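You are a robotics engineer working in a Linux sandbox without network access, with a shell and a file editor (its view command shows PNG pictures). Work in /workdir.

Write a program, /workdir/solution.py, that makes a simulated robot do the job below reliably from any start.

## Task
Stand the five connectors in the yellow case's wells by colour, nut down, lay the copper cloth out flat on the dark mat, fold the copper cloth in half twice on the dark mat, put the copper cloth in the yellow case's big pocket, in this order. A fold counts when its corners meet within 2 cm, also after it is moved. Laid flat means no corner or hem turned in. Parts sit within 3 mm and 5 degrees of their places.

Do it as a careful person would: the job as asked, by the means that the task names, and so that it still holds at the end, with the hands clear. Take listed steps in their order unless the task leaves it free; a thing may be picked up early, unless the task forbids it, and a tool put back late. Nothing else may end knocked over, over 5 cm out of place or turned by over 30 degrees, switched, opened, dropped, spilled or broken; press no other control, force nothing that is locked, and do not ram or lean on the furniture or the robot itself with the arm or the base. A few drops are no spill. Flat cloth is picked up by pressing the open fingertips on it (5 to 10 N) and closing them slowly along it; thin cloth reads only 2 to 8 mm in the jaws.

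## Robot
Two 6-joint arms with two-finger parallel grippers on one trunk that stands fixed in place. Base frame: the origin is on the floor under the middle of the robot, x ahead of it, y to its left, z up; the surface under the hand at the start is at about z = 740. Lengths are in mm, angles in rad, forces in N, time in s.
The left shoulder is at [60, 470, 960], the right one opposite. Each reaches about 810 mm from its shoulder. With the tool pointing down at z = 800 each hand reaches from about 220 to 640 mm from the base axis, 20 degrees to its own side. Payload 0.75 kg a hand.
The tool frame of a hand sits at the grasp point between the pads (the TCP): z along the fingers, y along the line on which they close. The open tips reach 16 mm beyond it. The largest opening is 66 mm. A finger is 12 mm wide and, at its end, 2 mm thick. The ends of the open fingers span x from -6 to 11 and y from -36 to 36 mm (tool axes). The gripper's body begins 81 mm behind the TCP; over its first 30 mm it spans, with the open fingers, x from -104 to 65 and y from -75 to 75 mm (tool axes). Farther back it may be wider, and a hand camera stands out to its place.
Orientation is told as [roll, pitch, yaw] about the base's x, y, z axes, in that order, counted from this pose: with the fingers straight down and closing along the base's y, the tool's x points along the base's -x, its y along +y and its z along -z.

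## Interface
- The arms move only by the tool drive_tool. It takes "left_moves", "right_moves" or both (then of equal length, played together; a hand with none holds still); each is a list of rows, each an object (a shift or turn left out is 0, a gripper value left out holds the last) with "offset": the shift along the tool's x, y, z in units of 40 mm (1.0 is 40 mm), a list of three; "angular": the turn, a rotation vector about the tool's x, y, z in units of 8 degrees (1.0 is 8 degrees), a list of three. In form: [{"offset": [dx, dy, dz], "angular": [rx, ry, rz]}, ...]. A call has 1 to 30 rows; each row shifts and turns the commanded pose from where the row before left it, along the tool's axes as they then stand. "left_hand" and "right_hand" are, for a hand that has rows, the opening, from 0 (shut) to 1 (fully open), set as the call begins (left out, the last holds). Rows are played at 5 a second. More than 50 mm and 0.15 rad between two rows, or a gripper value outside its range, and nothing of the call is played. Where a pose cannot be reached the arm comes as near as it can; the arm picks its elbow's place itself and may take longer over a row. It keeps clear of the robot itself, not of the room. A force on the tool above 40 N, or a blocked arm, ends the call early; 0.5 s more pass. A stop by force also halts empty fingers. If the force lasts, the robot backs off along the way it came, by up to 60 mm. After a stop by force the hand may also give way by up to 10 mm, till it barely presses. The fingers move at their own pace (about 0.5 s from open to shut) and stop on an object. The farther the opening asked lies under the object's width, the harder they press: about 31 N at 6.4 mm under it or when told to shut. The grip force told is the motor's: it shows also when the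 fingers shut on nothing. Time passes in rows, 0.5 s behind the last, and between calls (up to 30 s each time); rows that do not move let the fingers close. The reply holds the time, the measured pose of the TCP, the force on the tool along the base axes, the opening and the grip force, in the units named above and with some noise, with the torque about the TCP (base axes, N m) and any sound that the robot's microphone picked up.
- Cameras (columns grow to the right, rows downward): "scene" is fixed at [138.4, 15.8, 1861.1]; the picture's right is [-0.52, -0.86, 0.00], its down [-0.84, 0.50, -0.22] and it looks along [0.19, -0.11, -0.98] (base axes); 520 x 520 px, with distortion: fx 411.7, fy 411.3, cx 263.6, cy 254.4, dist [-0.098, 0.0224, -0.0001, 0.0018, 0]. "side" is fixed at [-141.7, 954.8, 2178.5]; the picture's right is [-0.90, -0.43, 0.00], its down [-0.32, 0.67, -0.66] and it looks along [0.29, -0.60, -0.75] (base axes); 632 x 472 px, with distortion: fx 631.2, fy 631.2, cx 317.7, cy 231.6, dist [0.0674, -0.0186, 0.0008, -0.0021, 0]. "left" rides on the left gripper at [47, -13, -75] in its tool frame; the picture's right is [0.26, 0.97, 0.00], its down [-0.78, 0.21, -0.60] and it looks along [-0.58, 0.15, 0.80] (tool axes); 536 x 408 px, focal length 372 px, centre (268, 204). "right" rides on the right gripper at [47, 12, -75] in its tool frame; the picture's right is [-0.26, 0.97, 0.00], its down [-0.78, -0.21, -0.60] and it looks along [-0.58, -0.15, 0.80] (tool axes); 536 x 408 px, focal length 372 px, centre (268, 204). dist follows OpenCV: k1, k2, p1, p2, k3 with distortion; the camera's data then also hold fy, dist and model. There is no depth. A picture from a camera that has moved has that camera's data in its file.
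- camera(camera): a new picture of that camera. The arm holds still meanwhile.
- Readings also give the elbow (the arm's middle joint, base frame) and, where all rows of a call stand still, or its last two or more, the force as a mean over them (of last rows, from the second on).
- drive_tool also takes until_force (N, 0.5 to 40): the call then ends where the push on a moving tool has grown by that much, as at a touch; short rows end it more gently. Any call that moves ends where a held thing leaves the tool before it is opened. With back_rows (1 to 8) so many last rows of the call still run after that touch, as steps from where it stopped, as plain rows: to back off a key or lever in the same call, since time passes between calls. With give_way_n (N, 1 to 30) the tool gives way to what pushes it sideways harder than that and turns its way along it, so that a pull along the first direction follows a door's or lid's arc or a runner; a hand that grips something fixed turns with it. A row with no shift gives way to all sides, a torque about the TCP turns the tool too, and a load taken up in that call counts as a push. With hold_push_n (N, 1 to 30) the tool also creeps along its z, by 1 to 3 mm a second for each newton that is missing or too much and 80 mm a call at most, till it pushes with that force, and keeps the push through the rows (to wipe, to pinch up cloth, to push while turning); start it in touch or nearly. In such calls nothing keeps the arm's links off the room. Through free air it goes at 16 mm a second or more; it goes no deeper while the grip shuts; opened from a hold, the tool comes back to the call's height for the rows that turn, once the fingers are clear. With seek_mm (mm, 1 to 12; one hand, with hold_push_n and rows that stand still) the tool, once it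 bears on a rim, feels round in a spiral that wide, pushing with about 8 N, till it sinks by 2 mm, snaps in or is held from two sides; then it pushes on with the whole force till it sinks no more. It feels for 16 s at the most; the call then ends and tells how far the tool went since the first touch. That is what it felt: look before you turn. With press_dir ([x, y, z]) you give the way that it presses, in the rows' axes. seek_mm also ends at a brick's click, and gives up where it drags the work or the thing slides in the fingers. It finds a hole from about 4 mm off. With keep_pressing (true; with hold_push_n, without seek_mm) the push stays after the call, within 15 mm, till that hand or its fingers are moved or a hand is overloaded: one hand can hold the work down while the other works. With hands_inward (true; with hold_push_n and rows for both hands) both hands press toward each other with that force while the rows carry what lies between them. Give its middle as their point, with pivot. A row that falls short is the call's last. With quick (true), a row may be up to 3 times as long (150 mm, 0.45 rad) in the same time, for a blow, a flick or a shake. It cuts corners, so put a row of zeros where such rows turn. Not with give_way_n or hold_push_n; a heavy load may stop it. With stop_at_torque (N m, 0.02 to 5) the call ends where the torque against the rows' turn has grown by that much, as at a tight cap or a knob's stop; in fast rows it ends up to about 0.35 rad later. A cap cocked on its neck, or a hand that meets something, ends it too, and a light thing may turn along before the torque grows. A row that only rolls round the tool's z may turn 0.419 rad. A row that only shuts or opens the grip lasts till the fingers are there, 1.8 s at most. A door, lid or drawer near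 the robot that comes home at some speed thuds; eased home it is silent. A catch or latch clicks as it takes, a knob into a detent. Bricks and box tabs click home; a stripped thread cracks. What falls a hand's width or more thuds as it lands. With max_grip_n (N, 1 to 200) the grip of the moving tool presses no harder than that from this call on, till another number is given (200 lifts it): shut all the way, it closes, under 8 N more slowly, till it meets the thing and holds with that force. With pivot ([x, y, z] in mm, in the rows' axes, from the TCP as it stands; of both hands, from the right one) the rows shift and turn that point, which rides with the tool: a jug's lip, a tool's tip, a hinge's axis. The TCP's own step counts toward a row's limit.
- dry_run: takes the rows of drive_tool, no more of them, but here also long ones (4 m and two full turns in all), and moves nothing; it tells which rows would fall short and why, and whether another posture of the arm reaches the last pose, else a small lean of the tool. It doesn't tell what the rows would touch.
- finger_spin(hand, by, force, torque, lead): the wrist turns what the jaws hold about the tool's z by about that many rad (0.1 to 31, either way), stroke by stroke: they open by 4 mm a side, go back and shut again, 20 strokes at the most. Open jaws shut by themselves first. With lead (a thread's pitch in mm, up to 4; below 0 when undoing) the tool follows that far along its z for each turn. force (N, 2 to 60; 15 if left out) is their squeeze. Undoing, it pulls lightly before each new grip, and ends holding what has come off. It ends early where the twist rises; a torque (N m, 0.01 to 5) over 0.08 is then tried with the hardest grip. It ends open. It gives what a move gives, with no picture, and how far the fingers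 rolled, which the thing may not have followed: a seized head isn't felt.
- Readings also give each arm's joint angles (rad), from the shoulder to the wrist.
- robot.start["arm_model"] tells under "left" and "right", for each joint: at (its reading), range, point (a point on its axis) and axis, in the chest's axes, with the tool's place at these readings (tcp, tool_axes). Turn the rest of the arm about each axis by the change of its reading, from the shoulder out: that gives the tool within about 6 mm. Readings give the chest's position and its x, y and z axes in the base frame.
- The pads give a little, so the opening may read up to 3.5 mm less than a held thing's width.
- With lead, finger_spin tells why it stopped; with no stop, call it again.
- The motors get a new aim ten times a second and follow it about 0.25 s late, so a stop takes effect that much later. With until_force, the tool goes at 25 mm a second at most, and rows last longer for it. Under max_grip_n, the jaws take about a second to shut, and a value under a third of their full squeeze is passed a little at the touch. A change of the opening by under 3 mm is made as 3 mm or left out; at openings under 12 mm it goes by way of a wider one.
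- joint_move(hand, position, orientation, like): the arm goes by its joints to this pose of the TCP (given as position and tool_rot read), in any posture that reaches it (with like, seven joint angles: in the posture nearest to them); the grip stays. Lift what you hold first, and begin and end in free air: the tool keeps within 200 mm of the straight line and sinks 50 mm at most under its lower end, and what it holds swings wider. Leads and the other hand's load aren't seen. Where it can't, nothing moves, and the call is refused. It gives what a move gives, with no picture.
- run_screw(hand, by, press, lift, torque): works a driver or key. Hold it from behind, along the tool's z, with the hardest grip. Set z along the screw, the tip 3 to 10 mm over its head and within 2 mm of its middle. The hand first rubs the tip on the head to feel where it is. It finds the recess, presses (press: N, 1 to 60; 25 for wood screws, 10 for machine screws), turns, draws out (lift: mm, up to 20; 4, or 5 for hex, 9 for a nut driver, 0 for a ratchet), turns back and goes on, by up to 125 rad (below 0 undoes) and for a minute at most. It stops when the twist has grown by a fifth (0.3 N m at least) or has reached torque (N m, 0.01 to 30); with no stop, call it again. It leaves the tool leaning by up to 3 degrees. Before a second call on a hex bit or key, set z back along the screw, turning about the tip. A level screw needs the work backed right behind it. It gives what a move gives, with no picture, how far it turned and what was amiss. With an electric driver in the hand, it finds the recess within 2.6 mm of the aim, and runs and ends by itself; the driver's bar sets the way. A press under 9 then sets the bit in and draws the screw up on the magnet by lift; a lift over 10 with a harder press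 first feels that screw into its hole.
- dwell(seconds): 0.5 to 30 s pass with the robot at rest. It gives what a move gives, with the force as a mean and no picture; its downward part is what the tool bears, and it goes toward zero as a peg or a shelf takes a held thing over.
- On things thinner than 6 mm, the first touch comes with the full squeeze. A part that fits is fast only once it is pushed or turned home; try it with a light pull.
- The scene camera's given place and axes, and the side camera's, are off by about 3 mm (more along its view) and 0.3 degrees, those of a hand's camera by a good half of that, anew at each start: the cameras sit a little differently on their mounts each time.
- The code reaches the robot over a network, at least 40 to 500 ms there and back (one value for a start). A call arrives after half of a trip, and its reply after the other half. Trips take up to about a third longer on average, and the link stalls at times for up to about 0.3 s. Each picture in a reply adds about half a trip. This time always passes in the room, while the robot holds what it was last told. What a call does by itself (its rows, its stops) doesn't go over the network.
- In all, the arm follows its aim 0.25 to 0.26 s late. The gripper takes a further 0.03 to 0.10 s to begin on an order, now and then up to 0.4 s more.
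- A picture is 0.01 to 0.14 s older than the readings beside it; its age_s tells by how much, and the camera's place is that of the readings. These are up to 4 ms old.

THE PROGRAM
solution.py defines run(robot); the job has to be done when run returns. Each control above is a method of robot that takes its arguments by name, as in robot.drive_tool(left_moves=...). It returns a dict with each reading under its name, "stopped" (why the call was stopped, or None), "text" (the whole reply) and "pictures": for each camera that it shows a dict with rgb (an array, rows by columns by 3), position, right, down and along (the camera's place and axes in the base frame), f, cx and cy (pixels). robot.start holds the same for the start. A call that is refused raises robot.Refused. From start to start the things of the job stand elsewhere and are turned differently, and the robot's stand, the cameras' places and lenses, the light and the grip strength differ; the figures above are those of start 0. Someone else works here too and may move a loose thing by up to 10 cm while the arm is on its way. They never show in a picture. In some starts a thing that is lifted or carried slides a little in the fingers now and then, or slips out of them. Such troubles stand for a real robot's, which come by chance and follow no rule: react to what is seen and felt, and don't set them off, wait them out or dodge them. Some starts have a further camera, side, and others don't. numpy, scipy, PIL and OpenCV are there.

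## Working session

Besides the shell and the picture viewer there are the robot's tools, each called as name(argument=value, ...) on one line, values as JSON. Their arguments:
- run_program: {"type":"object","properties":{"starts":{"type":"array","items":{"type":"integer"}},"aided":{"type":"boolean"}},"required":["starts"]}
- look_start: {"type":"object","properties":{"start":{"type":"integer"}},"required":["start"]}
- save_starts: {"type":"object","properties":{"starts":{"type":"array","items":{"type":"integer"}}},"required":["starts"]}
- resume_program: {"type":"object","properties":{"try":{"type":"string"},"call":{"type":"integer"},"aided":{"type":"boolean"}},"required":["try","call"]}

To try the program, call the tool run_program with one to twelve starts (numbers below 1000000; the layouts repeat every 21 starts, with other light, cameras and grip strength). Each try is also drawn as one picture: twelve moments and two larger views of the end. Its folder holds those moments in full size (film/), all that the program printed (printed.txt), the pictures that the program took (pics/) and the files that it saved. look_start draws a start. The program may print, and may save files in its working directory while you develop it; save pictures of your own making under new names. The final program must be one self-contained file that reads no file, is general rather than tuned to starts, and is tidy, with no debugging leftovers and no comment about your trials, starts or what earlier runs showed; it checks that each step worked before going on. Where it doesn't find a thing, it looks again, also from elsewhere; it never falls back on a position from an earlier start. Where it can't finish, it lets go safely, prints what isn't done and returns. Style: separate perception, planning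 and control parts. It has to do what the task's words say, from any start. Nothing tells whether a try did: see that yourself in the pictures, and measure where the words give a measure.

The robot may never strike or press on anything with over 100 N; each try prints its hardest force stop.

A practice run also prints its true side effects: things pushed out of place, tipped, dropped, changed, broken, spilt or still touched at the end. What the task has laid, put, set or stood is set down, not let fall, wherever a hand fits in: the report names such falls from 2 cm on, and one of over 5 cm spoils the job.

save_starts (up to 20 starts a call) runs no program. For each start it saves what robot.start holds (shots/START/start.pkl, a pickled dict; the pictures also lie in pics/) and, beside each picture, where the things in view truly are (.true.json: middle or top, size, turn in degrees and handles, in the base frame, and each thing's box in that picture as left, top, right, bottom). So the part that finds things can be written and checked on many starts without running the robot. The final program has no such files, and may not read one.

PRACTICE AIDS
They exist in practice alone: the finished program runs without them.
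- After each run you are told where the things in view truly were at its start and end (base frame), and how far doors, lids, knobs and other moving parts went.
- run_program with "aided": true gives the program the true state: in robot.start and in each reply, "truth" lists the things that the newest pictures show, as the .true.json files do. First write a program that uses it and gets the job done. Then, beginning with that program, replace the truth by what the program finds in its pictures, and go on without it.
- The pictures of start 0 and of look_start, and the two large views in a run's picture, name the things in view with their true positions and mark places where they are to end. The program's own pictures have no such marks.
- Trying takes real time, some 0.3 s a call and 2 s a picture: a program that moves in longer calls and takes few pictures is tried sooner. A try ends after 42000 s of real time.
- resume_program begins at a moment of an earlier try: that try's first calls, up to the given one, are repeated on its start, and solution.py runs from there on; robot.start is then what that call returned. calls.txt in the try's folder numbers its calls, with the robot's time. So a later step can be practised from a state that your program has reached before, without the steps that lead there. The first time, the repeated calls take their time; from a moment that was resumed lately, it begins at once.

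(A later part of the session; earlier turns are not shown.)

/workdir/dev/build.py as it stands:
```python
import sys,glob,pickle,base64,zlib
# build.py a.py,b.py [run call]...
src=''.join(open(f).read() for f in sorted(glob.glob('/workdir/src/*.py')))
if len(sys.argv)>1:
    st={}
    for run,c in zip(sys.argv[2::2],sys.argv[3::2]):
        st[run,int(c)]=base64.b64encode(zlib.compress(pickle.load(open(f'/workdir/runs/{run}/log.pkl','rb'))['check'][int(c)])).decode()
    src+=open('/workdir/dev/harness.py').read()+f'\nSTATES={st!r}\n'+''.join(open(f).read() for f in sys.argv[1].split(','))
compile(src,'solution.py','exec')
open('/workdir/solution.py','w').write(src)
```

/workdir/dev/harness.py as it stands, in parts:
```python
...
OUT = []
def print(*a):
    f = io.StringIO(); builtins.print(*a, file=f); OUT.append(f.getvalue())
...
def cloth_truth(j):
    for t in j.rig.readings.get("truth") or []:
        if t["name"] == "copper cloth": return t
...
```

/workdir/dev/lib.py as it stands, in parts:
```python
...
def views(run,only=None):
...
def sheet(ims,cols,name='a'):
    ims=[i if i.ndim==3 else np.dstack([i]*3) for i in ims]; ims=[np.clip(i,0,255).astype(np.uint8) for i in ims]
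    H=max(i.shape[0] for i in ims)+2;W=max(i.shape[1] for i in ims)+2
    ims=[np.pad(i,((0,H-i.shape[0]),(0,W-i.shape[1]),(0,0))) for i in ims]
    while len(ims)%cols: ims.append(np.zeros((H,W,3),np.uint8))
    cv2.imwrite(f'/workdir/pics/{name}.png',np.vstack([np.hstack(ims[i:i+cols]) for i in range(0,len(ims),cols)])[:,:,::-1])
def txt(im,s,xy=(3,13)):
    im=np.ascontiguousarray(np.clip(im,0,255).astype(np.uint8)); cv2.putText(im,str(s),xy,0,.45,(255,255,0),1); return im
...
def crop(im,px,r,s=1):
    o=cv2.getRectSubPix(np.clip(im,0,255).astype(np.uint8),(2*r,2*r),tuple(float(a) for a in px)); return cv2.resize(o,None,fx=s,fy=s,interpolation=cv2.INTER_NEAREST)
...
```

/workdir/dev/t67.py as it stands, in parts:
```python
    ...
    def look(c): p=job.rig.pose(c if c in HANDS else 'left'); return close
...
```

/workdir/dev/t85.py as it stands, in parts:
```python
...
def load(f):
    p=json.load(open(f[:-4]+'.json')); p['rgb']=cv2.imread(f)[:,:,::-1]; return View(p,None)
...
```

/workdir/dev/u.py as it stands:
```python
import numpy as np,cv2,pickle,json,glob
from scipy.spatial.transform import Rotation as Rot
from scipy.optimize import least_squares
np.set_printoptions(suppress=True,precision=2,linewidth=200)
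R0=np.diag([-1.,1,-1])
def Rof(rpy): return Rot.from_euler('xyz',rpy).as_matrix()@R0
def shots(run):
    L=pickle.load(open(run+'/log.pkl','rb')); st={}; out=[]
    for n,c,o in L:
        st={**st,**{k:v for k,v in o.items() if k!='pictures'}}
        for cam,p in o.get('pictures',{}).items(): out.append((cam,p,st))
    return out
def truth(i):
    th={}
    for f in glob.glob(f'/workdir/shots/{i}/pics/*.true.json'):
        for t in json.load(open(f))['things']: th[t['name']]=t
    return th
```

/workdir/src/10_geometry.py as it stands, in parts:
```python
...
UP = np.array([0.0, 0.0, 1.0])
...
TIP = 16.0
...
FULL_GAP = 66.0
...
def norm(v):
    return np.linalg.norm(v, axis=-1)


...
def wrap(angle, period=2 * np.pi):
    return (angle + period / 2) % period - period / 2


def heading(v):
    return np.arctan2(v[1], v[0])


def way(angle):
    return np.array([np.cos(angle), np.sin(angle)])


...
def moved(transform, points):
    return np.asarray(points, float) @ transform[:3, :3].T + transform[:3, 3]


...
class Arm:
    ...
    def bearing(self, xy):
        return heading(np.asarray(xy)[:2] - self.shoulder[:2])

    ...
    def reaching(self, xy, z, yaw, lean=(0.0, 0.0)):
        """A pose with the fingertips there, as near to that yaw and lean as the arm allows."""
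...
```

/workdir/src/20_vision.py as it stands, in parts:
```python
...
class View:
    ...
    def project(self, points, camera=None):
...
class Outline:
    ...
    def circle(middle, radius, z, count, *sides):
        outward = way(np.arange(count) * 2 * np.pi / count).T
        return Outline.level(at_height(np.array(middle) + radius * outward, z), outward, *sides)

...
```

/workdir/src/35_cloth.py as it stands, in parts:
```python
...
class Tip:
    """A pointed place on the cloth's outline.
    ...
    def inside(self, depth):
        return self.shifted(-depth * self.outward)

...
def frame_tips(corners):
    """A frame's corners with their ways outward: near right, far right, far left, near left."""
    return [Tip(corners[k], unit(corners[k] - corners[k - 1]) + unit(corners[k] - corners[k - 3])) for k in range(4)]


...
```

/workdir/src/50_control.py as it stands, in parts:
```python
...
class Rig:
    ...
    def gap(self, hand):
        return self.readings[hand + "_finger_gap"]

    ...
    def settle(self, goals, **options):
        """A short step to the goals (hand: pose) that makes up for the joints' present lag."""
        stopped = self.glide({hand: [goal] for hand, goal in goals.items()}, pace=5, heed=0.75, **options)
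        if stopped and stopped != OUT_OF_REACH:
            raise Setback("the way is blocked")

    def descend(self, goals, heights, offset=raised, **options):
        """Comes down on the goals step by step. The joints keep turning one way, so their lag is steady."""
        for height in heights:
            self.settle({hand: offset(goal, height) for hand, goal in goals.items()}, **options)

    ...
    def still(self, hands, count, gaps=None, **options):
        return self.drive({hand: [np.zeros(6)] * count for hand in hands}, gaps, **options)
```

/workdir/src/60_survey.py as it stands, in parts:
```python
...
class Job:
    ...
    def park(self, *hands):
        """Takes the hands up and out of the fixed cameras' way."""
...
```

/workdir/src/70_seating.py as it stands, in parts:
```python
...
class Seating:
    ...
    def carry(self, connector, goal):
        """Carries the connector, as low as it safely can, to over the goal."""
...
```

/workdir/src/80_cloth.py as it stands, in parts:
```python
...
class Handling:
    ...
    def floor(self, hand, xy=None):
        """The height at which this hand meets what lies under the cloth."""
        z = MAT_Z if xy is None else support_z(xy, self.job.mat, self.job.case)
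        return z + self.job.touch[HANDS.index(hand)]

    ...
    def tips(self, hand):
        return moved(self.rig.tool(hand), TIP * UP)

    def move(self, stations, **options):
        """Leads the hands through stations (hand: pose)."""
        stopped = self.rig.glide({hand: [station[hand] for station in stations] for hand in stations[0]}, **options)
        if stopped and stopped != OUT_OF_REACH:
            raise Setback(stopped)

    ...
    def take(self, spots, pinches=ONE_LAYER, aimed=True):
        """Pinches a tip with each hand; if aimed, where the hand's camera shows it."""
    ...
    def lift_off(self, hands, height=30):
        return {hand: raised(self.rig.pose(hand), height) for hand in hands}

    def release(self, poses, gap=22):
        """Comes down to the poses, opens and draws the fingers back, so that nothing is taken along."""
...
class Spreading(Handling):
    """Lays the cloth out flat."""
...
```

```bash
cd /workdir/runs; for d in 062_* 063_* 064_*; do echo -n "== $d"; grep -v 'text:' $d/log.txt | grep -E 'BLUNT|SMOOTH|LAY_AGAIN|OPEN_OUT|HALVE|STRIP|STROKED' | awk '/BLUNT/{ if ($3>4.5) printf " b%s %s s%s z%s;", $3,$4,$6,$8; next} /STRIP/{printf " %s %s %s %s %s", $3,$4,$5,$6,$7; next} /STROKED/{next} {printf "\n%s", substr($2,1,6)}' ; echo; done 2>/dev/null | cut -c1-200 | head -190; python3 - <<'E'
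import pickle
V=pickle.load(open('/workdir/runs/062_start109/log.pkl','rb'))['views']
for v in V[::-1]:
    t=[t for t in v['truth'] or [] if t['name']=='copper cloth']
    if t: print(t[0]); break
E
```

```text
== 062_start108
OPEN_O
LAY_AG b6.1 [612,103] s10 z0; b7.6 [290,105] s13 z18; b9.9 [289,-220] s13 z9;
SMOOTH b6.6 [612,104] s10 z0; b7.9 [290,105] s14 z18;
HALVE
OPEN_O
== 062_start109
OPEN_O
LAY_AG
LAY_AG b6.9 [609,-179] s16 z9; b9.5 [289,150] s14 z10;
SMOOTH b5.8 [608,-180] s18 z9;
HALVE
== 062_start110
OPEN_O
HALVE
== 062_start111
OPEN_O b10.9 [263,143] s8 z0; b4.7 [256,-178] s7 z5;
SMOOTH b14.1 [259,147] s17 z0; b4.7 [258,-179] s6 z5;
LAY_AG
HALVE
OPEN_O
== 062_start112
OPEN_O
OPEN_O b9.3 [605,91] s19 z12; b14.1 [277,-233] s16 z0;
SMOOTH b13.8 [275,-231] s18 z0;
LAY_AG
HALVE
== 062_start113
OPEN_O
LAY_AG b8.9 [586,143] s11 z0; b8.4 [257,-174] s18 z16;
HALVE
OPEN_O
LAY_AG
== 062_start114
OPEN_O b5.3 [587,161] s6 z0; b10.5 [259,155] s9 z0;
SMOOTH b6.2 [577,167] s5 z0; b14.3 [252,162] s16 z0;
LAY_AG
HALVE
OPEN_O
== 062_start115
OPEN_O
OPEN_O b12.3 [259,150] s21 z0; b4.6 [273,-176] s7 z0;
SMOOTH
LAY_AG b11.8 [265,-178] s21 z13;
SMOOTH
HALVE
== 062_start116
OPEN_O b6.9 [576,-169] s17 z11; b7.1 [265,156] s13 z10;
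HALVE
OPEN_O
== 062_start117
OPEN_O
LAY_AG
LAY_AG b8.3 [605,-166] s25 z13; b14.3 [276,152] s16 z9;
SMOOTH b9.2 [604,-168] s28 z13; b10.9 [274,157] s7 z0;
LAY_AG
LAY_AG b6.6 [601,150] s1 z0; b6.9 [604,-175] s25 z21; b13.6 [276,146] s16 z10;
SMOOTH b6.9 [594,152] s0 z0; b7.8 [602,-176] s26 z21; b11.5 [274,149] s6 z0;
LAY_AG
== 062_start118
OPEN_O
LAY_AG b5.5 [596,142] s7 z0; b6.3 [258,-176] s16 z4;
HALVE
== 062_start119
OPEN_O b8.6 [584,-209] s9 z0; b14.8 [267,106] s16 z4;
SMOOTH b5.5 [582,-210] s12 z0; b20.5 [253,117] s17 z0;
LAY_AG b6.4 [592,93] s15 z5; b13.8 [261,-230] s25 z13;
SMOOTH b5.4 [592,93] s15 z5; b5.9 [258,-231] s12 z16;
HALVE
OPEN_O
== 063_start120
OPEN_O
SMOOTH b9.0 [590,-165] s24 z10; b9.0 [263,148] s7 z6;
== 063_start121
OPEN_O
SMOOTH b21.1 [275,112] s38 z0;
== 063_start122
OPEN_O
LAY_AG
SMOOTH b7.6 [590,92] s9 z0; b5.9 [266,104] s14 z14; b14.0 [257,-222] s17 z11;
== 063_start123
OPEN_O
LAY_AG
SMOOTH b12.0 [256,-120] s22 z10;
== 063_start124
OPEN_O
SMOOTH
== 063_start125
OPEN_O
OPEN_O
LAY_AG
SMOOTH
== 063_start126
OPEN_O
SMOOTH b7.9 [259,150] s13 z11; b4.6 [264,-174] s3 z0;
== 063_start127
OPEN_O
SMOOTH b11.2 [269,145] s6 z0;
== 063_start128
OPEN_O
LAY_AG
SMOOTH b7.5 [576,134] s15 z5; b5.3 [260,149] s7 z11; b4.8 [254,-178] s2 z12;
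== 063_start129
OPEN_O
LAY_AG
LAY_AG
SMOOTH b12.5 [282,105] s18 z8;
== 063_start130
OPEN_O
LAY_AG
LAY_AG
SMOOTH b5.6 [610,-170] s12 z0; b9.8 [282,151] s12 z10;
== 063_start131
OPEN_O
SMOOTH b17.1 [256,148] s27 z0;
== 064_start120
OPEN_O
LAY_AG
SMOOTH b10.5 [256,-180] s21 z11;
LAY_AG
LAY_AG
SMOOTH b6.1 [590,143] s16 z10; b9.9 [266,-178] s17 z11;
HALVE 9.0 L [-5,-6,4] R [3,-1,11]
== 064_start121
OPEN_O
LAY_AG
SMOOTH b9.4 [279,90] s13 z13; b4.6 [274,-240] s16 z14;
LAY_AG
SMOOTH b15.6 [599,-217] s20 z0; b10.3 [276,107] s21 z10;
== 064_start122
OPEN_O
SMOOTH
LAY_AG
OPEN_O
SMOOTH b7.8 [259,-228] s15 z15;
LAY_AG
SMOOTH b11.2 [590,-217] s16 z5; b10.9 [263,103] s18 z9;
== 064_start123
OPEN_O
LAY_AG
LAY_AG
SMOOTH b6.7 [595,-135] s21 z0; b11.4 [273,198] s15 z8;
LAY_AG
OPEN_O
== 064_start124
OPEN_O
OPEN_O
LAY_AG
SMOOTH b10.3 [265,147] s12 z9;
LAY_AG
SMOOTH b6.1 [595,148] s3 z0; b4.8 [276,137] s-7 z0;
== 064_start125
OPEN_O
LAY_AG
SMOOTH b12.9 [594,127] s18 z0; b4.9 [286,156] s-5 z3; b11.3 [251,-169] s16 z2;
LAY_AG
SMOOTH b12.4 [265,158] s21 z11; b4.8 [282,157] s6 z15;
HALVE 21.4 L [0,-13,17] R [-6,-4,9]
OPEN_O
== 064_start126
OPEN_O
LAY_AG
LAY_AG
SMOOTH b10.0 [591,-167] s11 z0; b11.2 [268,152] s21 z12;
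LAY_AG
SMOOTH b7.2 [587,146] s8 z0; b19.9 [256,-179] s33 z16;
LAY_AG
== 064_start127
OPEN_O
LAY_AG
LAY_AG
SMOOTH b17.3 [598,-178] s35 z0; b10.8 [267,147] s12 z10; b16.2 [602,-165] s36 z0;
LAY_AG
SMOOTH b4.7 [604,-152] s11 z0;
== 064_start128
OPEN_O
LAY_AG
SMOOTH
HALVE 7.3 L [-4,-3,3] R [-2,1,1]
== 064_start129
OPEN_O
LAY_AG
SMOOTH b5.1 [592,106] s17 z6; b4.8 [275,91] s-0 z8; b16.6 [278,-228] s26 z16;
LAY_AG
SMOOTH b14.8 [614,112] s38 z15; b9.2 [592,113] s32 z19;
== 064_start130
OPEN_O
SMOOTH b17.2 [610,-169] s39 z16;
HALVE 9.2 L [0,5,5] R [-4,6,0]
OPEN_O
{'name': 'copper cloth', 'centre': [448.0, -38.0, 767.0], 'corners': [[408.0, -143.0, 746.0], [492.0, -94.0, 766.0], [493.0, 43.0, 743.0], [422.0, 47.0, 766.0]], 'top_z': 810.0, 'own_corners': [[374.0, -52.0, 743.0], [429.0, -61.0, 749.0], [427.0, -25.0, 743.0], [422.0, 3.0, 743.0]], 'lies_open': 0.2}
```

```bash
cd /workdir/dev; grep -v 'text:' ../runs/062_start116/log.txt | cut -c1-210 | head -42; cat ../src/10_geometry.py | sed -n 1,150p
```

```text
mat [428.46 -32.17  -0.  ] case [ 432.19 -377.08   -0.  ]
[40] SHAPE 0.204/0.22 true [[527,341,746],[482,265,741],[417,141,743],[543,295,741]]
[40] OPEN_OUT t=70 
   located l[-1,1] rise 0
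   [53] touch 38 l miss[-1,1,0] at[427,144] yaw -70 lean 2
   [55] gaps [1.8] at ['[441,147,1][1,1]'] 
   took {l:Tip([416,138],-159,f7)}
[55] DRAW_OUT t=89 [484,230] 340
[59] SHAPE 0.447/0.45 true [[244,-43,743],[385,82,762],[338,383,789],[368,130,743]]
   located r[-2,2] rise 2
   [72] touch 38 r miss[-1,0,-1] at[243,-32] yaw -19 lean 4
   [74] gaps [1.4] at ['[249,-13,0][-3,2]'] 
   took {r:Tip([243,-44],-109,f13)}
[74] LAY_TRIANGLE t=122
[83] SHAPE 0.445/0.44 true [[528,-164,777],[382,26,743],[573,238,755],[343,44,753]]
   located l[-2,-7] rise 0
   [95] touch 38 l miss[0,-2,1] at[354,34] yaw -101 lean 2
   [97] gaps [2.2] at ['[368,30,1][1,0]'] 
   took {l:Tip([342,39],169,f5)}
[97] LAY_BY_EDGE t=161
[108] SHAPE 1.010/0.97 true [[257,-160,752],[566,-154,754],[590,151,744],[271,144,753]]
      frame [[257,-166],[576,-169],[595,152],[265,156]] [318,321,330,321] ['Tip([275,147],137,f13)', 'Tip([568,-160],-49,f11)']
   [111] BLUNT 1.6 [595,152] short 4 z 1 sides [306,319]
   [111] BLUNT 6.9 [576,-169] short 17 z 11 sides [306,309]
   [115] BLUNT 7.1 [265,156] short 13 z 10 sides [304,319]
   [115] BLUNT 2.7 [257,-166] short 4 z 9 sides [304,309]
   order [0, 1, 2, 3]
[115] HALVE t=204 
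   [118] hems l[0,-1] r[0,0] [[257,-160,752],[566,-154,754],[590,151,744],[271,144,753]]
   [126] touch 42 l miss[-1,0,0] at[428,143] yaw -92 lean 0 r miss[-2,-1,-1] at[415,-158] yaw 88 lean 0
   [130] gaps [2.2, 2.1] at ['[430,142,1][0,0]', '[415,-157,-1][0,0]'] [[269,-162,743],[552,-156,754],[579,154,744],[290,153,752]]
   [132] hanging ['[267,134,154]', '[267,-173,156]'] [[264,-180,753],[280,-161,761],[275,147,752],[251,129,759]]
   [134] low ['[446,131,25]', '[447,-174,26]'] [[307,-178,751],[316,-165,743],[314,148,743],[311,137,753]]
[141] SHAPE 0.529/0.5 true [[328,-176,748],[338,-165,743],[334,150,743],[331,138,753]]
      frame [[317,-182],[486,-179],[491,142],[324,149]] [169,321,167,331] ['Tip([327,-177],-154,f11)', 'Tip([332,144],148,f10)']
      MEET 16 
[141] QUARTER t=247 
   [143] hems l[-2,0] [[328,-176,748],[338,-165,743],[334,150,743],[331,138,753]]
   [149] touch 42 l miss[2,-2,2] at[335,-19] yaw -1 lean 24
   [152] slid l [345,-17] miss [2,-2,2] [-1,-3,2]
   [155] hems l[1,0] [[328,-175,749],[338,-165,745],[334,150,743],[329,131,752]]
   [161] touch 42 l miss[1,-2,1] at[335,-18] yaw -1 lean 24
"""Packs a range test kit: five connectors into their wells, then the copper cloth,
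spread out and folded twice on the mat, into the big pocket.

Parts: geometry, perception, planning, control, and the job that ties them together.
Lengths are in mm, angles in rad. A pose is [x, y, z, yaw, lean_x, lean_y]: the place of
the TCP, the heading of the hand, and the way and angle by which the fingers lean.
"""
import itertools

import cv2
import numpy as np
from scipy import ndimage
from scipy.optimize import least_squares
from scipy.spatial.transform import Rotation

# ======================================================================================
# Geometry
# ======================================================================================

HANDS = ("left", "right")
UP = np.array([0.0, 0.0, 1.0])
FINGERS_DOWN = np.diag([-1.0, 1.0, -1.0])
TIP = 16.0
FINGER_HALF = 6.0
FULL_GAP = 66.0
DEG = np.pi / 180

TABLE_Z = 740.0
MAT_Z = 742.0
MAT_HALF = 205.0
CASE_HALF = np.array([145.0, 113.0])
CASE_RIM_Z = 774.0
POCKET_MIDDLE = np.array([30.5, 0.0])
POCKET_HALF = np.array([111.5, 110.0])
POCKET_Z = 744.0
RING_Z = 772.7
RING_OUTER = 17.5
RING_INNER = 12.3
WELL_FLOOR_Z = 750.0
CLOTH_SIDE = 320.0
WELLS = {"green": (-113.1, -87.05), "white": (-113.1, -43.95), "blue": (-113.1, 3.1),
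         "orange": (-113.1, 44.15), "red": (-113.1, 85.15)}
SQUARE = np.array([[-1.0, -1.0], [1.0, -1.0], [1.0, 1.0], [-1.0, 1.0]])


def norm(v):
    return np.linalg.norm(v, axis=-1)


def unit(v):
    v = np.asarray(v, float)
    return v / np.maximum(norm(v), 1e-9)[..., None]


def wrap(angle, period=2 * np.pi):
    return (angle + period / 2) % period - period / 2


def heading(v):
    return np.arctan2(v[1], v[0])


def way(angle):
    return np.array([np.cos(angle), np.sin(angle)])


def left_of(v):
    return np.stack([-v[..., 1], v[..., 0]], -1)


def turned(v, angle):
    return np.cos(angle) * v + np.sin(angle) * left_of(v)


def at_height(xy, z):
    xy = np.asarray(xy, float)[..., :2]
    return np.concatenate([xy, np.broadcast_to(z, xy.shape[:-1])[..., None]], -1)


def placed(place, points):
    """Points of a thing that stands at place = [x, y, yaw], in the base frame."""
    c, s = way(place[2])
    out = np.array(points, float)
    out[..., :2] = out[..., :2] @ np.array([[c, s], [-s, c]]) + place[:2]
    return out


def unplaced(place, points):
    c, s = way(place[2])
    return (np.asarray(points, float)[..., :2] - place[:2]) @ np.array([[c, -s], [s, c]])


def turn(rotvec):
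    return cv2.Rodrigues(np.asarray(rotvec, float))[0]


def rotvec_of(matrix):
    return Rotation.from_matrix(matrix).as_rotvec()


def frame(rotation, origin):
    out = np.eye(4)
    out[:3, :3], out[:3, 3] = rotation, origin
    return out


def twist(x):
    return frame(turn(x[:3]), x[3:6])


def twist_of(transform):
    return np.r_[rotvec_of(transform[:3, :3]), transform[:3, 3]]


def steps_through(frames):
    """The twists that lead from each frame to the next."""
    return [twist_of(np.linalg.inv(a) @ b) for a, b in zip(frames, frames[1:])]


def moved(transform, points):
    return np.asarray(points, float) @ transform[:3, :3].T + transform[:3, 3]


def pose(xy, z, yaw=0.0, lean=(0.0, 0.0)):
    return np.array([xy[0], xy[1], z, yaw, lean[0], lean[1]], float)


def raised(p, dz):
    return p + np.array([0, 0, dz, 0, 0, 0])


def frame_of(p):
    return frame(turn([p[5], -p[4], 0.0]) @ turn(p[3] * UP) @ FINGERS_DOWN, p[:3])


def pose_of(transform, near_yaw):
    fingers = transform[:3, 2]
    lean = unit(fingers[:2]) * np.arccos(np.clip(-fingers[2], -1, 1))
    upright = turn([-lean[1], lean[0], 0.0]) @ transform[:3, :3]
    yaw = near_yaw + wrap(heading(-upright[:2, 0]) - near_yaw)
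    return pose(transform[:2, 3], transform[2, 3], yaw, lean)


def backed(p, distance):
    """The pose drawn back along its fingers."""
    return np.r_[p[:3] - distance * frame_of(p)[:3, 2], p[3:]]


def withdrawn(p, distance):
    """The pose drawn back along its pads, as steeply as they allow."""
```

```bash
cd /workdir/dev; sed -n 150,274p ../src/10_geometry.py; cat t67.py; cat t82.py; cat fake.py | head -70
```

```text
    """The pose drawn back along its pads, as steeply as they allow."""
    closing = frame_of(p)[:3, 1]
    return np.r_[p[:3] + distance * unit(UP - closing[2] * closing), p[3:]]


def by_tips(p):
    """The pose that puts the fingertips, not the TCP, at the place of p."""
    return backed(p, TIP)


def support_z(xy, mat, case):
    """The height of what a small thing would rest on there."""
    on_case = unplaced(case, xy)
    if (np.abs(on_case - POCKET_MIDDLE) < POCKET_HALF).all():
        return POCKET_Z
    if (np.abs(on_case) < CASE_HALF).all():
        return RING_Z
    return MAT_Z if (np.abs(unplaced(mat, xy)) < MAT_HALF).all() else TABLE_Z


def most_lean_ahead(tips, yaw):
    """How far the fingers may lean along x there before the gripper nears the robot's plate."""
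    return (tips[0] - 244 - 13 * abs(np.sin(yaw)) + 0.6 * max(0.0, tips[2] - 765)) / 103


class Setback(Exception):
    """A step did not work out; the job looks again and decides how to go on."""


class Arm:
    """Kinematics of one arm, and the errors by which it differs from its readings.

    errors: six joint offsets, a shift of the shoulder, a twist of the camera on its mount.
    """

    JOINTS = [0, 1, 3, 4, 5, 6]
    ERROR_SPREAD = np.array([0.03, 0.02, 0.02, 0.06, 0.04, 0.06, 8, 8, 6,
                             0.004, 0.004, 0.004, 2, 2, 2])

    def __init__(self, model, chest):
        def pick(key):
            return np.array(model[key], float)[self.JOINTS]

        self.zero, self.limits = pick("at"), pick("range")
        self.axes, self.points = unit(pick("axis")), pick("point") + chest
        axes = Rotation.from_matrix(np.array(model["tool_axes"]).T).as_matrix()
        self.tool = frame(axes, np.array(model["tcp"]) + chest)
        self.shoulder = self.points[1]
        self.hand_length = norm(self.points[4] - self.tool[:3, 3])
        self.span = norm(self.points[2] - self.points[1]) + norm(self.points[4] - self.points[2])
        self.roll_sign = np.sign(self.axes[5] @ self.tool[:3, 2])
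        self.errors = np.zeros(15)

    def chain(self, q):
        """Tool frame at the joint angles q, and the joints' axes and points there."""
        rotation, shift = np.eye(3), np.zeros(3)
        axes, points = np.empty((6, 3)), np.empty((6, 3))
        for j in range(6):
            axes[j], points[j] = rotation @ self.axes[j], rotation @ self.points[j] + shift
            rotation = rotation @ turn(self.axes[j] * (q[j] - self.zero[j]))
            shift = points[j] - rotation @ self.points[j]
        return frame(rotation, shift) @ self.tool, axes, points

    def correction(self, q, errors=None):
        """Takes a frame on the hand from where it is read to where it truly is."""
        errors = self.errors if errors is None else errors
        out = self.chain(q + errors[:6])[0] @ np.linalg.inv(self.chain(q)[0])
        out[:3, 3] += errors[6:9]
        return out

    def true_camera(self, q, read_frame, errors=None):
        errors = self.errors if errors is None else errors
        return self.correction(q, errors) @ read_frame @ twist(errors[9:])

    def bearing(self, xy):
        return heading(np.asarray(xy)[:2] - self.shoulder[:2])

    def joints_for(self, p, margin=0.06):
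        """Joint readings at which the tool truly has the pose p; None if out of reach."""
        goal = frame_of(p)
        goal[:3, 3] -= self.errors[6:9]
        wrist = goal[:3, 3] - self.hand_length * goal[:3, 2]
        if norm(wrist - self.shoulder) > self.span - 40 * margin - 1:
            return None
        bearing = self.bearing(wrist)
        q = np.array([bearing * self.axes[0, 2], 0.1, 1.7, 0.0, 1.2,
                      wrap(bearing - p[3]) * self.roll_sign])
        for _ in range(40):
            now, axes, points = self.chain(q)
            miss = np.r_[(goal[:3, 3] - now[:3, 3]) / 300, rotvec_of(goal[:3, :3] @ now[:3, :3].T)]
            if norm(miss) < 2e-4:
                q = q - self.errors[:6]
                inside = (q > self.limits[:, 0] + margin) & (q < self.limits[:, 1] - margin)
                return q if inside.all() and q[4] > 0.12 else None
            jacobian = np.vstack([np.cross(axes, now[:3, 3] - points).T / 300, axes.T])
            step = np.linalg.solve(jacobian.T @ jacobian + 1e-5 * np.eye(6), jacobian.T @ miss)
            q = q + step * min(1.0, 0.5 / np.abs(step).max())
        return None

    def slack(self, p):
        """How much farther the arm could stretch in that pose."""
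        return self.span - norm(moved(frame_of(p), -self.hand_length * UP) - self.errors[6:9] - self.shoulder)

    def takes(self, p):
        """Whether the arm has the pose with room to spare, off the robot's own plate and with the wrist bent."""
        tips = moved(frame_of(p), TIP * UP)
        if self.slack(p) < 14 or p[4] > most_lean_ahead(tips, p[3]) + 1e-6:
            return False
        q = self.joints_for(p)
        return q is not None and q[4] > 0.22 and abs(q[3]) < 1.5

    def reaching(self, xy, z, yaw, lean=(0.0, 0.0)):
        """A pose with the fingertips there, as near to that yaw and lean as the arm allows."""
        bearing = self.bearing(xy)
        for turn_share, lean_share in itertools.product((1.0, 0.8, 0.5, 0.0), np.linspace(1, 0, 13)):
            facing = bearing + turn_share * (yaw - bearing)
            for more in np.arange(0, 1.35, 0.03):
                leaning = lean_share * np.asarray(lean) + more * way(bearing)
                leaning[0] = min(leaning[0], most_lean_ahead(at_height(xy, z), facing))
                p = by_tips(pose(xy, z, facing, leaning))
                if self.takes(p):
                    return p
                if self.slack(p) > 60:
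                    break
        raise Setback("a place is out of reach")
from lib import *
# kinematic stand-in: catches exceptions and unreachable poses in the cloth steps
def fake(run,call):
    st=state(run,call); rd=st['rig']['readings']
    class R:
        start=rd
        def drive_tool(s,**a):
            for h in HANDS:
                if h+'_hand' in a: rd[h+'_finger_gap']=max(4,66*a[h+'_hand'])
                T=aim[h]
                for m in a.get(h+'_moves',[]):
                    T=T@twist(np.r_[np.array(m['angular'])*8*DEG,np.array(m['offset'])*40])
                    p=pose_of(T,plain[h].bearing(T[:3,3])-q[h][5]*plain[h].roll_sign); j=plain[h].joints_for(p,0)
                    if j is None: print('   unreachable',h,p[:3].round(),(p[3:]/DEG).round())
                    else: q[h]=j
                    rows[0]+=1/len([k for k in a if k.endswith('_moves')])
                aim[h]=T; rd[h+'_position']=T[:3,3]; rd[h+'_tool_rot']=Rotation.from_matrix(T[:3,:3]@FINGERS_DOWN).as_euler('xyz'); rd[h+'_joint angles']=np.insert(q[h],2,0)
            return dict(rd,stopped=None,text='')
    job=Job(R()); job.__dict__.update(st['job']); rig=job.rig; rig.fixed_cameras=['scene']
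    aim={h:rig.read_frame(h) for h in HANDS}; q={h:rig.joints(h) for h in HANDS}; plain=rig.arms; rows=[0]
    return job,rows
if __name__=='__main__':
  for run in ['060_start85','060_start86','060_start87','060_start89','060_start90','060_start92','060_start94']:
    V=views(run); sc=[v for v in V if v.camera=='scene']; S=[(v,Shape.seen_in(v)) for v in sc]
    flat=[s for v,s in S if s and s.share>.95][-1]; pk=[(v,s) for v,s in S if s and .22<s.share<.3 and v.call>150]
    job,rows=fake(run,pk[0][0].call); close=[v for v in V if v.camera=='left'][-1]
    def look(c): p=job.rig.pose(c if c in HANDS else 'left'); return close
    job.rig.look=look; job.find_landmarks=lambda:job.park(*HANDS); hem_near=lambda v,h,z:h
    import lib; lib.hem_near=hem_near
    P=Packing(job); print(run,job.mat[:2].round()); f=P.folding; f.FOLD_TILT=.85
    _s=f.shut
    def shut(*a): p=job.rig.pose('right'); print('   shut at',p[:3].round(),(p[3:]/DEG).round(),'outer tip',moved(job.rig.tool('right'),(0,-18,16)).round()); _s(*a); print('   after',moved(job.rig.tool('right'),(0,0,16)).round())
    f.shut=shut
    strip=[s for v,s in S if s and .45<s.share<.55][-1]; sp=P.spreading
    bluntness=lambda *a:np.float64(7.0); lib.bluntness=bluntness
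    job.rig.robot.Refused=KeyError
    r0=rows[0]; sp.smooth(flat); print('rows',rows[0]-r0); print(f.look_at_strip(strip))
    for s in (strip,pk[0][1],pk[1][1],pk[-1][1]): job.park(*HANDS); print('core',s.core(),s.frame()[3]); sp.fetch(s)
# whole-flow dry run with a kinematic stand-in and saved pictures
from t67 import *
import lib
for run in ['060_start85','060_start87','060_start89','060_start90']:
    V=views(run); sc=[v for v in V if v.camera=='scene']; S=[(v,Shape.seen_in(v)) for v in sc]; S=[(v,s) for v,s in S if s]
    flat=[s for v,s in S if s.share>.95][-1]; pk=[(v,s) for v,s in S if .22<s.share<.3 and v.call>150]; strip=[s for v,s in S if .45<s.share<.55]; print([(lib.side_lengths(s.frame()).round(),lib.measures(s,160,320,13)) for s in strip]); strip=[s for s in strip if lib.measures(s,160,320,13)]
    if not strip: continue
    strip=strip[-1]
    job,rows=fake(run,pk[0][0].call); close=[v for v in V if v.camera=='left'][-1]
    job.rig.look=lambda c:close; job.find_landmarks=lambda:job.park(*HANDS); lib.hem_near=lambda v,h,z:h; lib.lies_at=lambda *a:False
    lib.tip_in_space=lambda a,b,t,z,s:t; lib.tip_near=lambda v,t,z,s:t
    bl=iter([6,2,10,3, 8,2,3,3, 6,2,10,3, 2,2,2,2]+[1]*999); lib.bluntness=lambda *a:np.float64(next(bl))
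    sp=iter([5,9,25,20,12,18, 20,20, 5,5,12,12,12]+[5]*99)
    class St:
        def __init__(s,v,c,z): s.spread=np.float64(next(sp)); s.offset=np.array([-s.spread,1.]); s.top=c.xy
    lib.Stack=St
    job.rig.robot.Refused=KeyError
    P=Packing(job); print('=====',run,job.mat[:2].round())
    def shape():
        job.park(*[h for h in HANDS if h not in job.held]); n=P.history[-1].__name__ if P.history else 'smooth'
        return {'smooth':flat,'lay_again':flat,'open_out':flat,'halve':strip,'quarter':pk[0][1],'square_up':pk[1][1],'draw_top':pk[1][1],'stow':pk[-1][1],'fetch':flat}[n]
    P.spreading.shape=shape
    print(P.run())
import sys,pickle,json,glob,os,numpy as np,cv2,traceback
src=open('/workdir/solution.py').read(); G={}; exec(compile(src,'solution.py','exec'),G)
st=pickle.loads(pickle.load(open('/workdir/runs/046_start5/log.pkl','rb'))['check'][60]); rd=st['rig']['readings']
G['Rig'].call=lambda self,c,**a:dict(stopped=None,text='')
print('ok')
```

```bash
cd /workdir/dev; cat > c9.py <<'E'

def I(a): return str(np.rint(a).astype(int).tolist()).replace(' ','')
def corners_now(job):
    t=cloth_truth(job)
    return np.array(t['own_corners'],float) if t else None
def CO(job,tag,cam='scene'):
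    job.rig.look(cam); c=corners_now(job)
    print('[%d] t=%d'%(NCALL[0],job.rig.readings['clock']),tag,'' if c is None else I(c-(0,0,743))+' sides '+I(norm(c-np.roll(c,-1,0)))+' diag '+I(norm(c[:2]-c[2:])),'gaps',job.rig.gap('left'),job.rig.gap('right'))
    return c
def closeup(sp,hand,tip,turns=(0,)):
    for a in turns:
        arm=sp.arms[hand]; b=arm.bearing(tip.xy); yaw=b+np.clip(wrap(heading(tip.outward)+a-b),-2.1,2.1)
        sp.move([{hand:arm.reaching(tip.xy-22*way(yaw),785,yaw)}],pace=30,rest=1,gaps={hand:FULL_GAP}); sp.rig.look(hand)
E
cat > e50.py <<'E'
def experiment(job):
    sp=Spreading(job); rig=job.rig
    F=np.array([[257,-166],[576,-169],[595,152],[265,156]],float); T=frame_tips(F)
    CO(job,'start')
    for hand,tip in (('right',T[1]),('left',T[3])):
        closeup(sp,hand,tip.inside(12),(0,1.5,3.1))
        arm=sp.arms[hand]; yaw=arm.bearing(tip.xy)+wrap(heading(tip.outward)-arm.bearing(tip.xy),np.pi/2)
        def over(run,height): return {hand:arm.reaching(tip.xy+run*tip.outward,sp.floor(hand)+height,yaw)}
        sp.move([over(-55,45)],pace=35,gaps={hand:8}); rig.descend(over(-48,0),[25,12])
        for run in (-40,-30,-20,-9): rig.settle(over(run,4))
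        rig.settle(over(-9,-1)); rig.still([hand],4,hold_push_n=5); CO(job,'pressed '+I(sp.tips(hand)),hand)
        sp.move([sp.lift_off([hand],30)],pace=15); CO(job,'lifted',hand)
        rig.descend(over(-55,0),[25,12])
        for run in (-40,-30,-20,-9): rig.settle(over(run,4))
        rig.settle(over(-9,-1)); rig.still([hand],30,hold_push_n=12); rig.still([hand],30,hold_push_n=12); CO(job,'pressed long',hand)
        sp.move([sp.lift_off([hand],30)],pace=15); CO(job,'lifted',hand)
        closeup(sp,hand,tip.inside(12),(0,1.5)); CO(job,'later',hand); job.park(hand)
    builtins.print(''.join(OUT))
E
python3 build.py c9.py,e50.py 062_start116 115
```

```text
(no output)
```

resume_program(try="062_start116", call=115, aided=true)

```text
start 116: the program ran to its end; ended at 328 s after 74 calls; force stops 0; side effects: none; picture: runs/066_start116/film.png
truly, at the start (base frame, mm): red attenuator middle [337.0, -535.0, 768.0], turned -47.0 degrees; orange attenuator middle [242.0, -434.0, 768.0], turned 10.0 degrees; blue attenuator middle [241.0, -276.0, 768.0], turned -82.0 degrees; white finned load middle [252.0, -501.0, 769.0], turned -94.0 degrees; green stub aerial middle [251.0, -336.0, 780.0], turned -102.0 degrees; copper cloth middle [482.0, 247.0, 759.0], its own corners [[527.0, 341.0, 746.0], [482.0, 265.0, 741.0], [417.0, 141.0, 743.0], [543.0, 295.0, 741.0]], 22% lying open; dark mat top [430.0, -30.0, 742.0], turned -90.0 degrees; yellow case's big pocket top [465.0, -375.0, 744.0], turned -90.0 degrees; yellow case middle [435.0, -375.0, 757.0], turned -90.0 degrees
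truly, at the end (base frame, mm): red attenuator middle [337.0, -535.0, 768.0], turned -47.0 degrees; orange attenuator middle [242.0, -434.0, 768.0], turned 10.0 degrees; blue attenuator middle [241.0, -276.0, 768.0], turned -82.0 degrees; white finned load middle [252.0, -501.0, 769.0], turned -94.0 degrees; green stub aerial middle [251.0, -336.0, 780.0], turned -102.0 degrees; copper cloth middle [422.0, -5.0, 743.0], its own corners [[257.0, -161.0, 743.0], [577.0, -163.0, 754.0], [587.0, 152.0, 743.0], [263.0, 157.0, 747.0]], 100% lying open; dark mat top [430.0, -30.0, 742.0], turned -90.0 degrees; yellow case's big pocket top [465.0, -375.0, 744.0], turned -90.0 degrees
resumed ('062_start116', 115) 204.6 204.9
[116] t=204 start [[257,-160,9],[566,-154,11],[590,151,1],[271,144,10]] sides [309,306,319,304] diag [456,419] gaps 65.9 65.9
[133] t=233 pressed [572,-164,743] [[258,-162,0],[572,-161,10],[590,151,1],[271,144,10]] sides [314,313,319,306] diag [456,429] gaps 65.9 7.7
[135] t=234 lifted [[258,-162,0],[571,-158,11],[590,151,1],[271,144,10]] sides [313,310,319,306] diag [456,426] gaps 65.9 7.7
[145] t=257 pressed long [[258,-162,0],[576,-164,9],[590,151,1],[271,144,10]] sides [318,315,319,306] diag [456,433] gaps 65.9 8.0
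[147] t=259 lifted [[258,-162,0],[576,-164,10],[590,151,1],[271,144,10]] sides [318,315,319,306] diag [456,433] gaps 65.9 7.7
[152] t=266 later [[258,-162,0],[577,-163,11],[590,151,1],[271,144,10]] sides [319,314,319,306] diag [456,433] gaps 65.9 65.8
[169] t=289 pressed [272,145,744] [[257,-161,0],[577,-163,11],[587,152,0],[262,159,0]] sides [320,315,325,320] diag [455,451] gaps 7.2 65.8
[171] t=290 lifted [[257,-161,0],[577,-163,11],[587,152,0],[263,158,4]] sides [320,315,324,319] diag [455,449] gaps 7.2 65.8
[181] t=313 pressed long [[257,-161,0],[577,-163,11],[587,152,0],[262,159,-1]] sides [320,315,325,320] diag [455,451] gaps 7.4 65.8
[183] t=314 lifted [[257,-161,0],[577,-163,11],[587,152,0],[263,157,4]] sides [320,315,324,318] diag [455,448] gaps 7.2 65.8
[188] t=321 later [[257,-161,0],[577,-163,11],[587,152,0],[263,157,4]] sides [320,315,324,318] diag [455,448] gaps 65.9 65.8
```

```bash
cd /workdir/dev; cat > t88.py <<'E'
from lib import *
V=[v for v in views(sys.argv[1]) if v.camera!='scene']; ims=[]
for v in V:
    t=[t for t in v.info['truth'] or [] if t['name']=='copper cloth']; im=np.ascontiguousarray(np.clip(v.rgb*1.4,0,255).astype(np.uint8)); c=v.project(moved(v.tool,TIP*UP))
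    if t:
        C=np.array(t[0]['own_corners']); k=norm(C-moved(v.tool,TIP*UP)).argmin(); c=v.project(C[k]); cv2.circle(im,tuple(np.rint(c).astype(int)),2,(0,255,255),-1)
    ims.append(txt(crop(im,c,110,1.2),f'{v.call} {v.camera}'))
sheet(ims,5)
E
python3 t88.py 066_start116
```

```text
(no output)
```

View /workdir/pics/a.png

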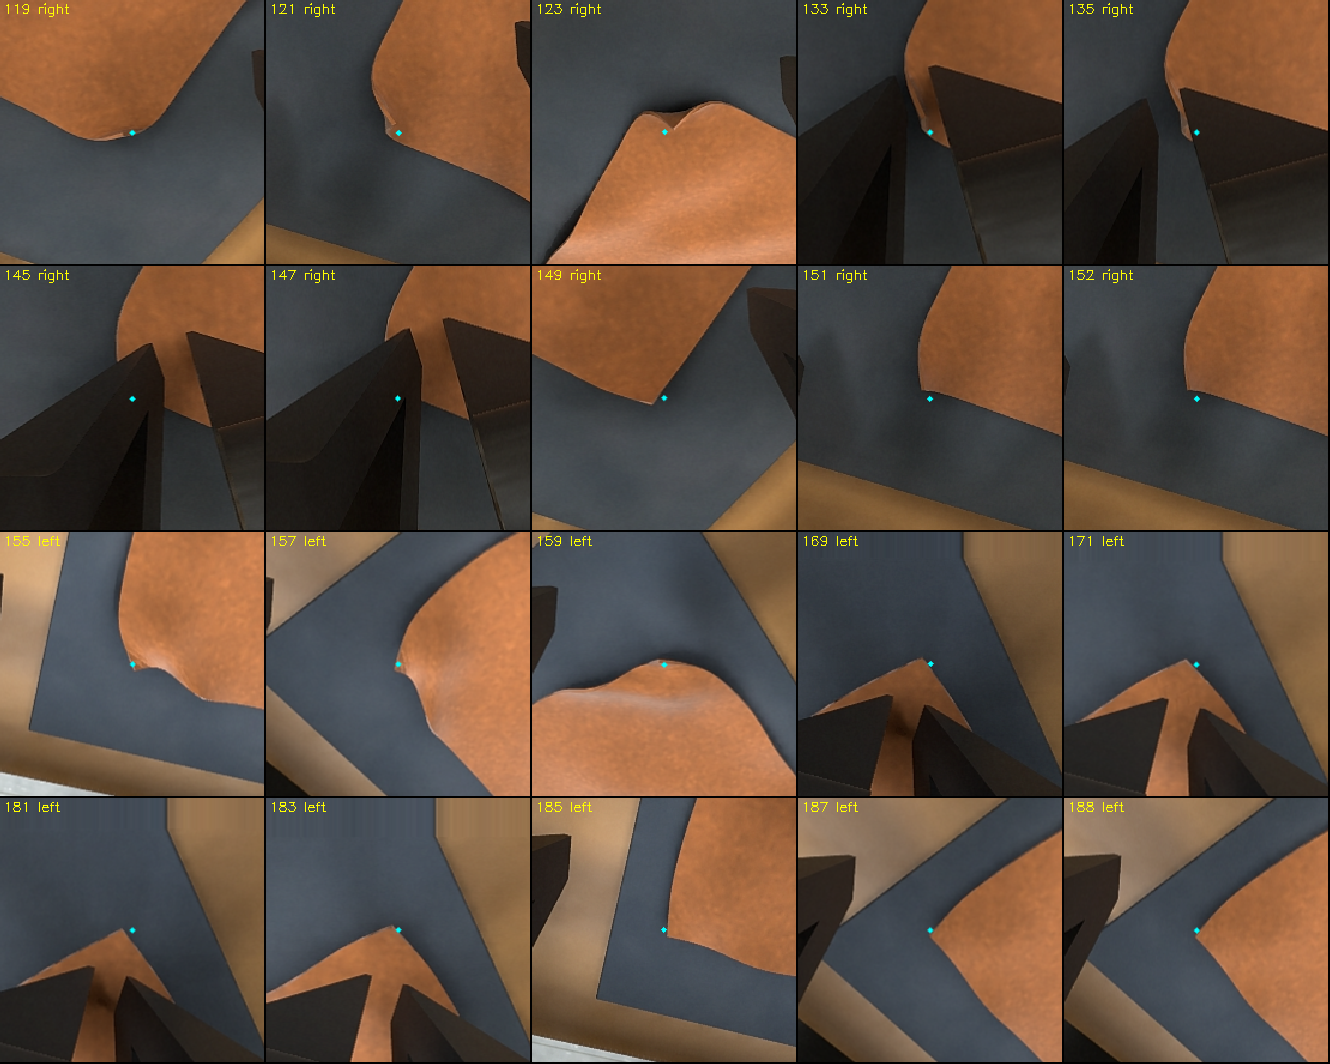

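```bash
cd /workdir/dev; cat > e51.py <<'E'
def experiment(job):
    sp=Spreading(job); rig=job.rig
    F=np.array([[257,-166],[576,-169],[595,152],[265,156]],float); T=frame_tips(F)
    hand,tip='right',T[1]; arm=sp.arms[hand]
    yaw=arm.bearing(tip.xy)+wrap(heading(tip.outward)+np.pi/2-arm.bearing(tip.xy),np.pi)
    def over(run,height): return {hand:arm.reaching(tip.xy+run*tip.outward,sp.floor(hand)+height,yaw)}
    print(over(0,0))
    sp.move([over(-55,45)],pace=35,gaps={hand:0},max_grip_n=5); rig.descend(over(-48,0),[25,12])
    for run in (-36,-24,-12,-4,4,12): rig.settle(over(run,3.5)); run in(-12,-4,12) and CO(job,'pass '+I(sp.tips(hand)),hand)
    sp.move([sp.lift_off([hand],30)],pace=15); c=CO(job,'lifted',hand)
    tip=Tip(c[1,:2],tip.outward)
    rig.descend(over(-12,0),[25,14]); rig.settle(over(-6,7)); rig.settle(over(-1,2)); rig.settle(over(-1,-1)); rig.still([hand],4,hold_push_n=5); CO(job,'pressed '+I(sp.tips(hand)),hand)
    sp.move([sp.lift_off([hand],30)],pace=15); c=CO(job,'lifted',hand)
    tip=Tip(c[1,:2],tip.outward)
    sp.take({hand:tip},aimed=False); CO(job,'pinched '+I(sp.tips(hand)),hand)
    sp.carry([sp.lift_off([hand],35)],pace=15); CO(job,'raised '+I(sp.tips(hand)),hand)
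    sp.release(sp.over({hand:tip},17,.3)); CO(job,'released',hand)
    closeup(sp,hand,tip.inside(12),(0,1.5,3.1))
    builtins.print(''.join(OUT))
E
python3 build.py c9.py,e51.py 062_start116 115
```

```text
(no output)
```

resume_program(try="062_start116", call=115, aided=true)

```text
start 116: the program ran to its end; ended at 272 s after 50 calls; force stops 0; side effects: none; picture: runs/067_start116/film.png
truly, at the start (base frame, mm): red attenuator middle [337.0, -535.0, 768.0], turned -47.0 degrees; orange attenuator middle [242.0, -434.0, 768.0], turned 10.0 degrees; blue attenuator middle [241.0, -276.0, 768.0], turned -82.0 degrees; white finned load middle [252.0, -501.0, 769.0], turned -94.0 degrees; green stub aerial middle [251.0, -336.0, 780.0], turned -102.0 degrees; copper cloth middle [482.0, 247.0, 759.0], its own corners [[527.0, 341.0, 746.0], [482.0, 265.0, 741.0], [417.0, 141.0, 743.0], [543.0, 295.0, 741.0]], 22% lying open; dark mat top [430.0, -30.0, 742.0], turned -90.0 degrees; yellow case's big pocket top [465.0, -375.0, 744.0], turned -90.0 degrees; yellow case middle [435.0, -375.0, 757.0], turned -90.0 degrees
truly, at the end (base frame, mm): red attenuator middle [337.0, -535.0, 768.0], turned -47.0 degrees; orange attenuator middle [242.0, -434.0, 768.0], turned 10.0 degrees; blue attenuator middle [241.0, -276.0, 768.0], turned -82.0 degrees; white finned load middle [252.0, -501.0, 769.0], turned -94.0 degrees; green stub aerial middle [251.0, -336.0, 780.0], turned -102.0 degrees; copper cloth middle [423.0, -6.0, 744.0], its own corners [[258.0, -162.0, 743.0], [576.0, -153.0, 756.0], [590.0, 151.0, 744.0], [271.0, 144.0, 753.0]], 98% lying open; dark mat top [430.0, -30.0, 742.0], turned -90.0 degrees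; leaflet middle [787.0, -1.0, 873.0], turned -86.0 degrees; yellow case middle [435.0, -375.0, 757.0], turned -90.0 degrees
resumed ('062_start116', 115) 204.6 204.9
{'right': array([ 575.17, -169.48,  759.65,    0.75,    0.05,    0.03])}
[122] t=215 pass [568,-160,746] [[257,-160,9],[573,-164,6],[590,151,1],[271,144,10]] sides [316,315,319,304] diag [456,431] gaps 65.9 1.0
[124] t=217 pass [569,-161,743] [[257,-160,9],[575,-167,-1],[590,151,1],[271,144,10]] sides [318,318,319,304] diag [456,435] gaps 65.9 1.0
[127] t=219 pass [585,-178,754] [[257,-160,9],[572,-161,11],[590,151,1],[271,144,10]] sides [315,313,319,304] diag [456,429] gaps 65.9 1.0
[129] t=220 lifted [[257,-160,9],[572,-161,11],[590,151,1],[271,144,10]] sides [315,313,319,304] diag [456,429] gaps 65.9 1.0
[136] t=228 pressed [573,-159,743] [[257,-160,9],[576,-166,-1],[590,151,1],[271,144,10]] sides [319,317,319,304] diag [456,435] gaps 65.9 1.0
[138] t=230 lifted [[257,-160,9],[573,-162,10],[590,151,1],[271,144,10]] sides [316,314,319,304] diag [456,430] gaps 65.9 1.0
[151] t=252 pinched [558,-139,743] [[257,-161,8],[564,-132,16],[590,151,1],[271,144,10]] sides [308,285,319,305] diag [456,403] gaps 65.9 1.9
[153] t=254 raised [553,-141,759] [[257,-161,8],[560,-134,31],[590,151,1],[271,144,10]] sides [305,288,319,305] diag [456,402] gaps 65.9 1.9
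[159] t=261 released [[258,-162,0],[576,-153,13],[590,151,1],[271,144,10]] sides [318,305,319,306] diag [456,426] gaps 65.9 21.9
```

```bash
cd /workdir/dev; python3 t88.py 067_start116
```

```text
(no output)
```

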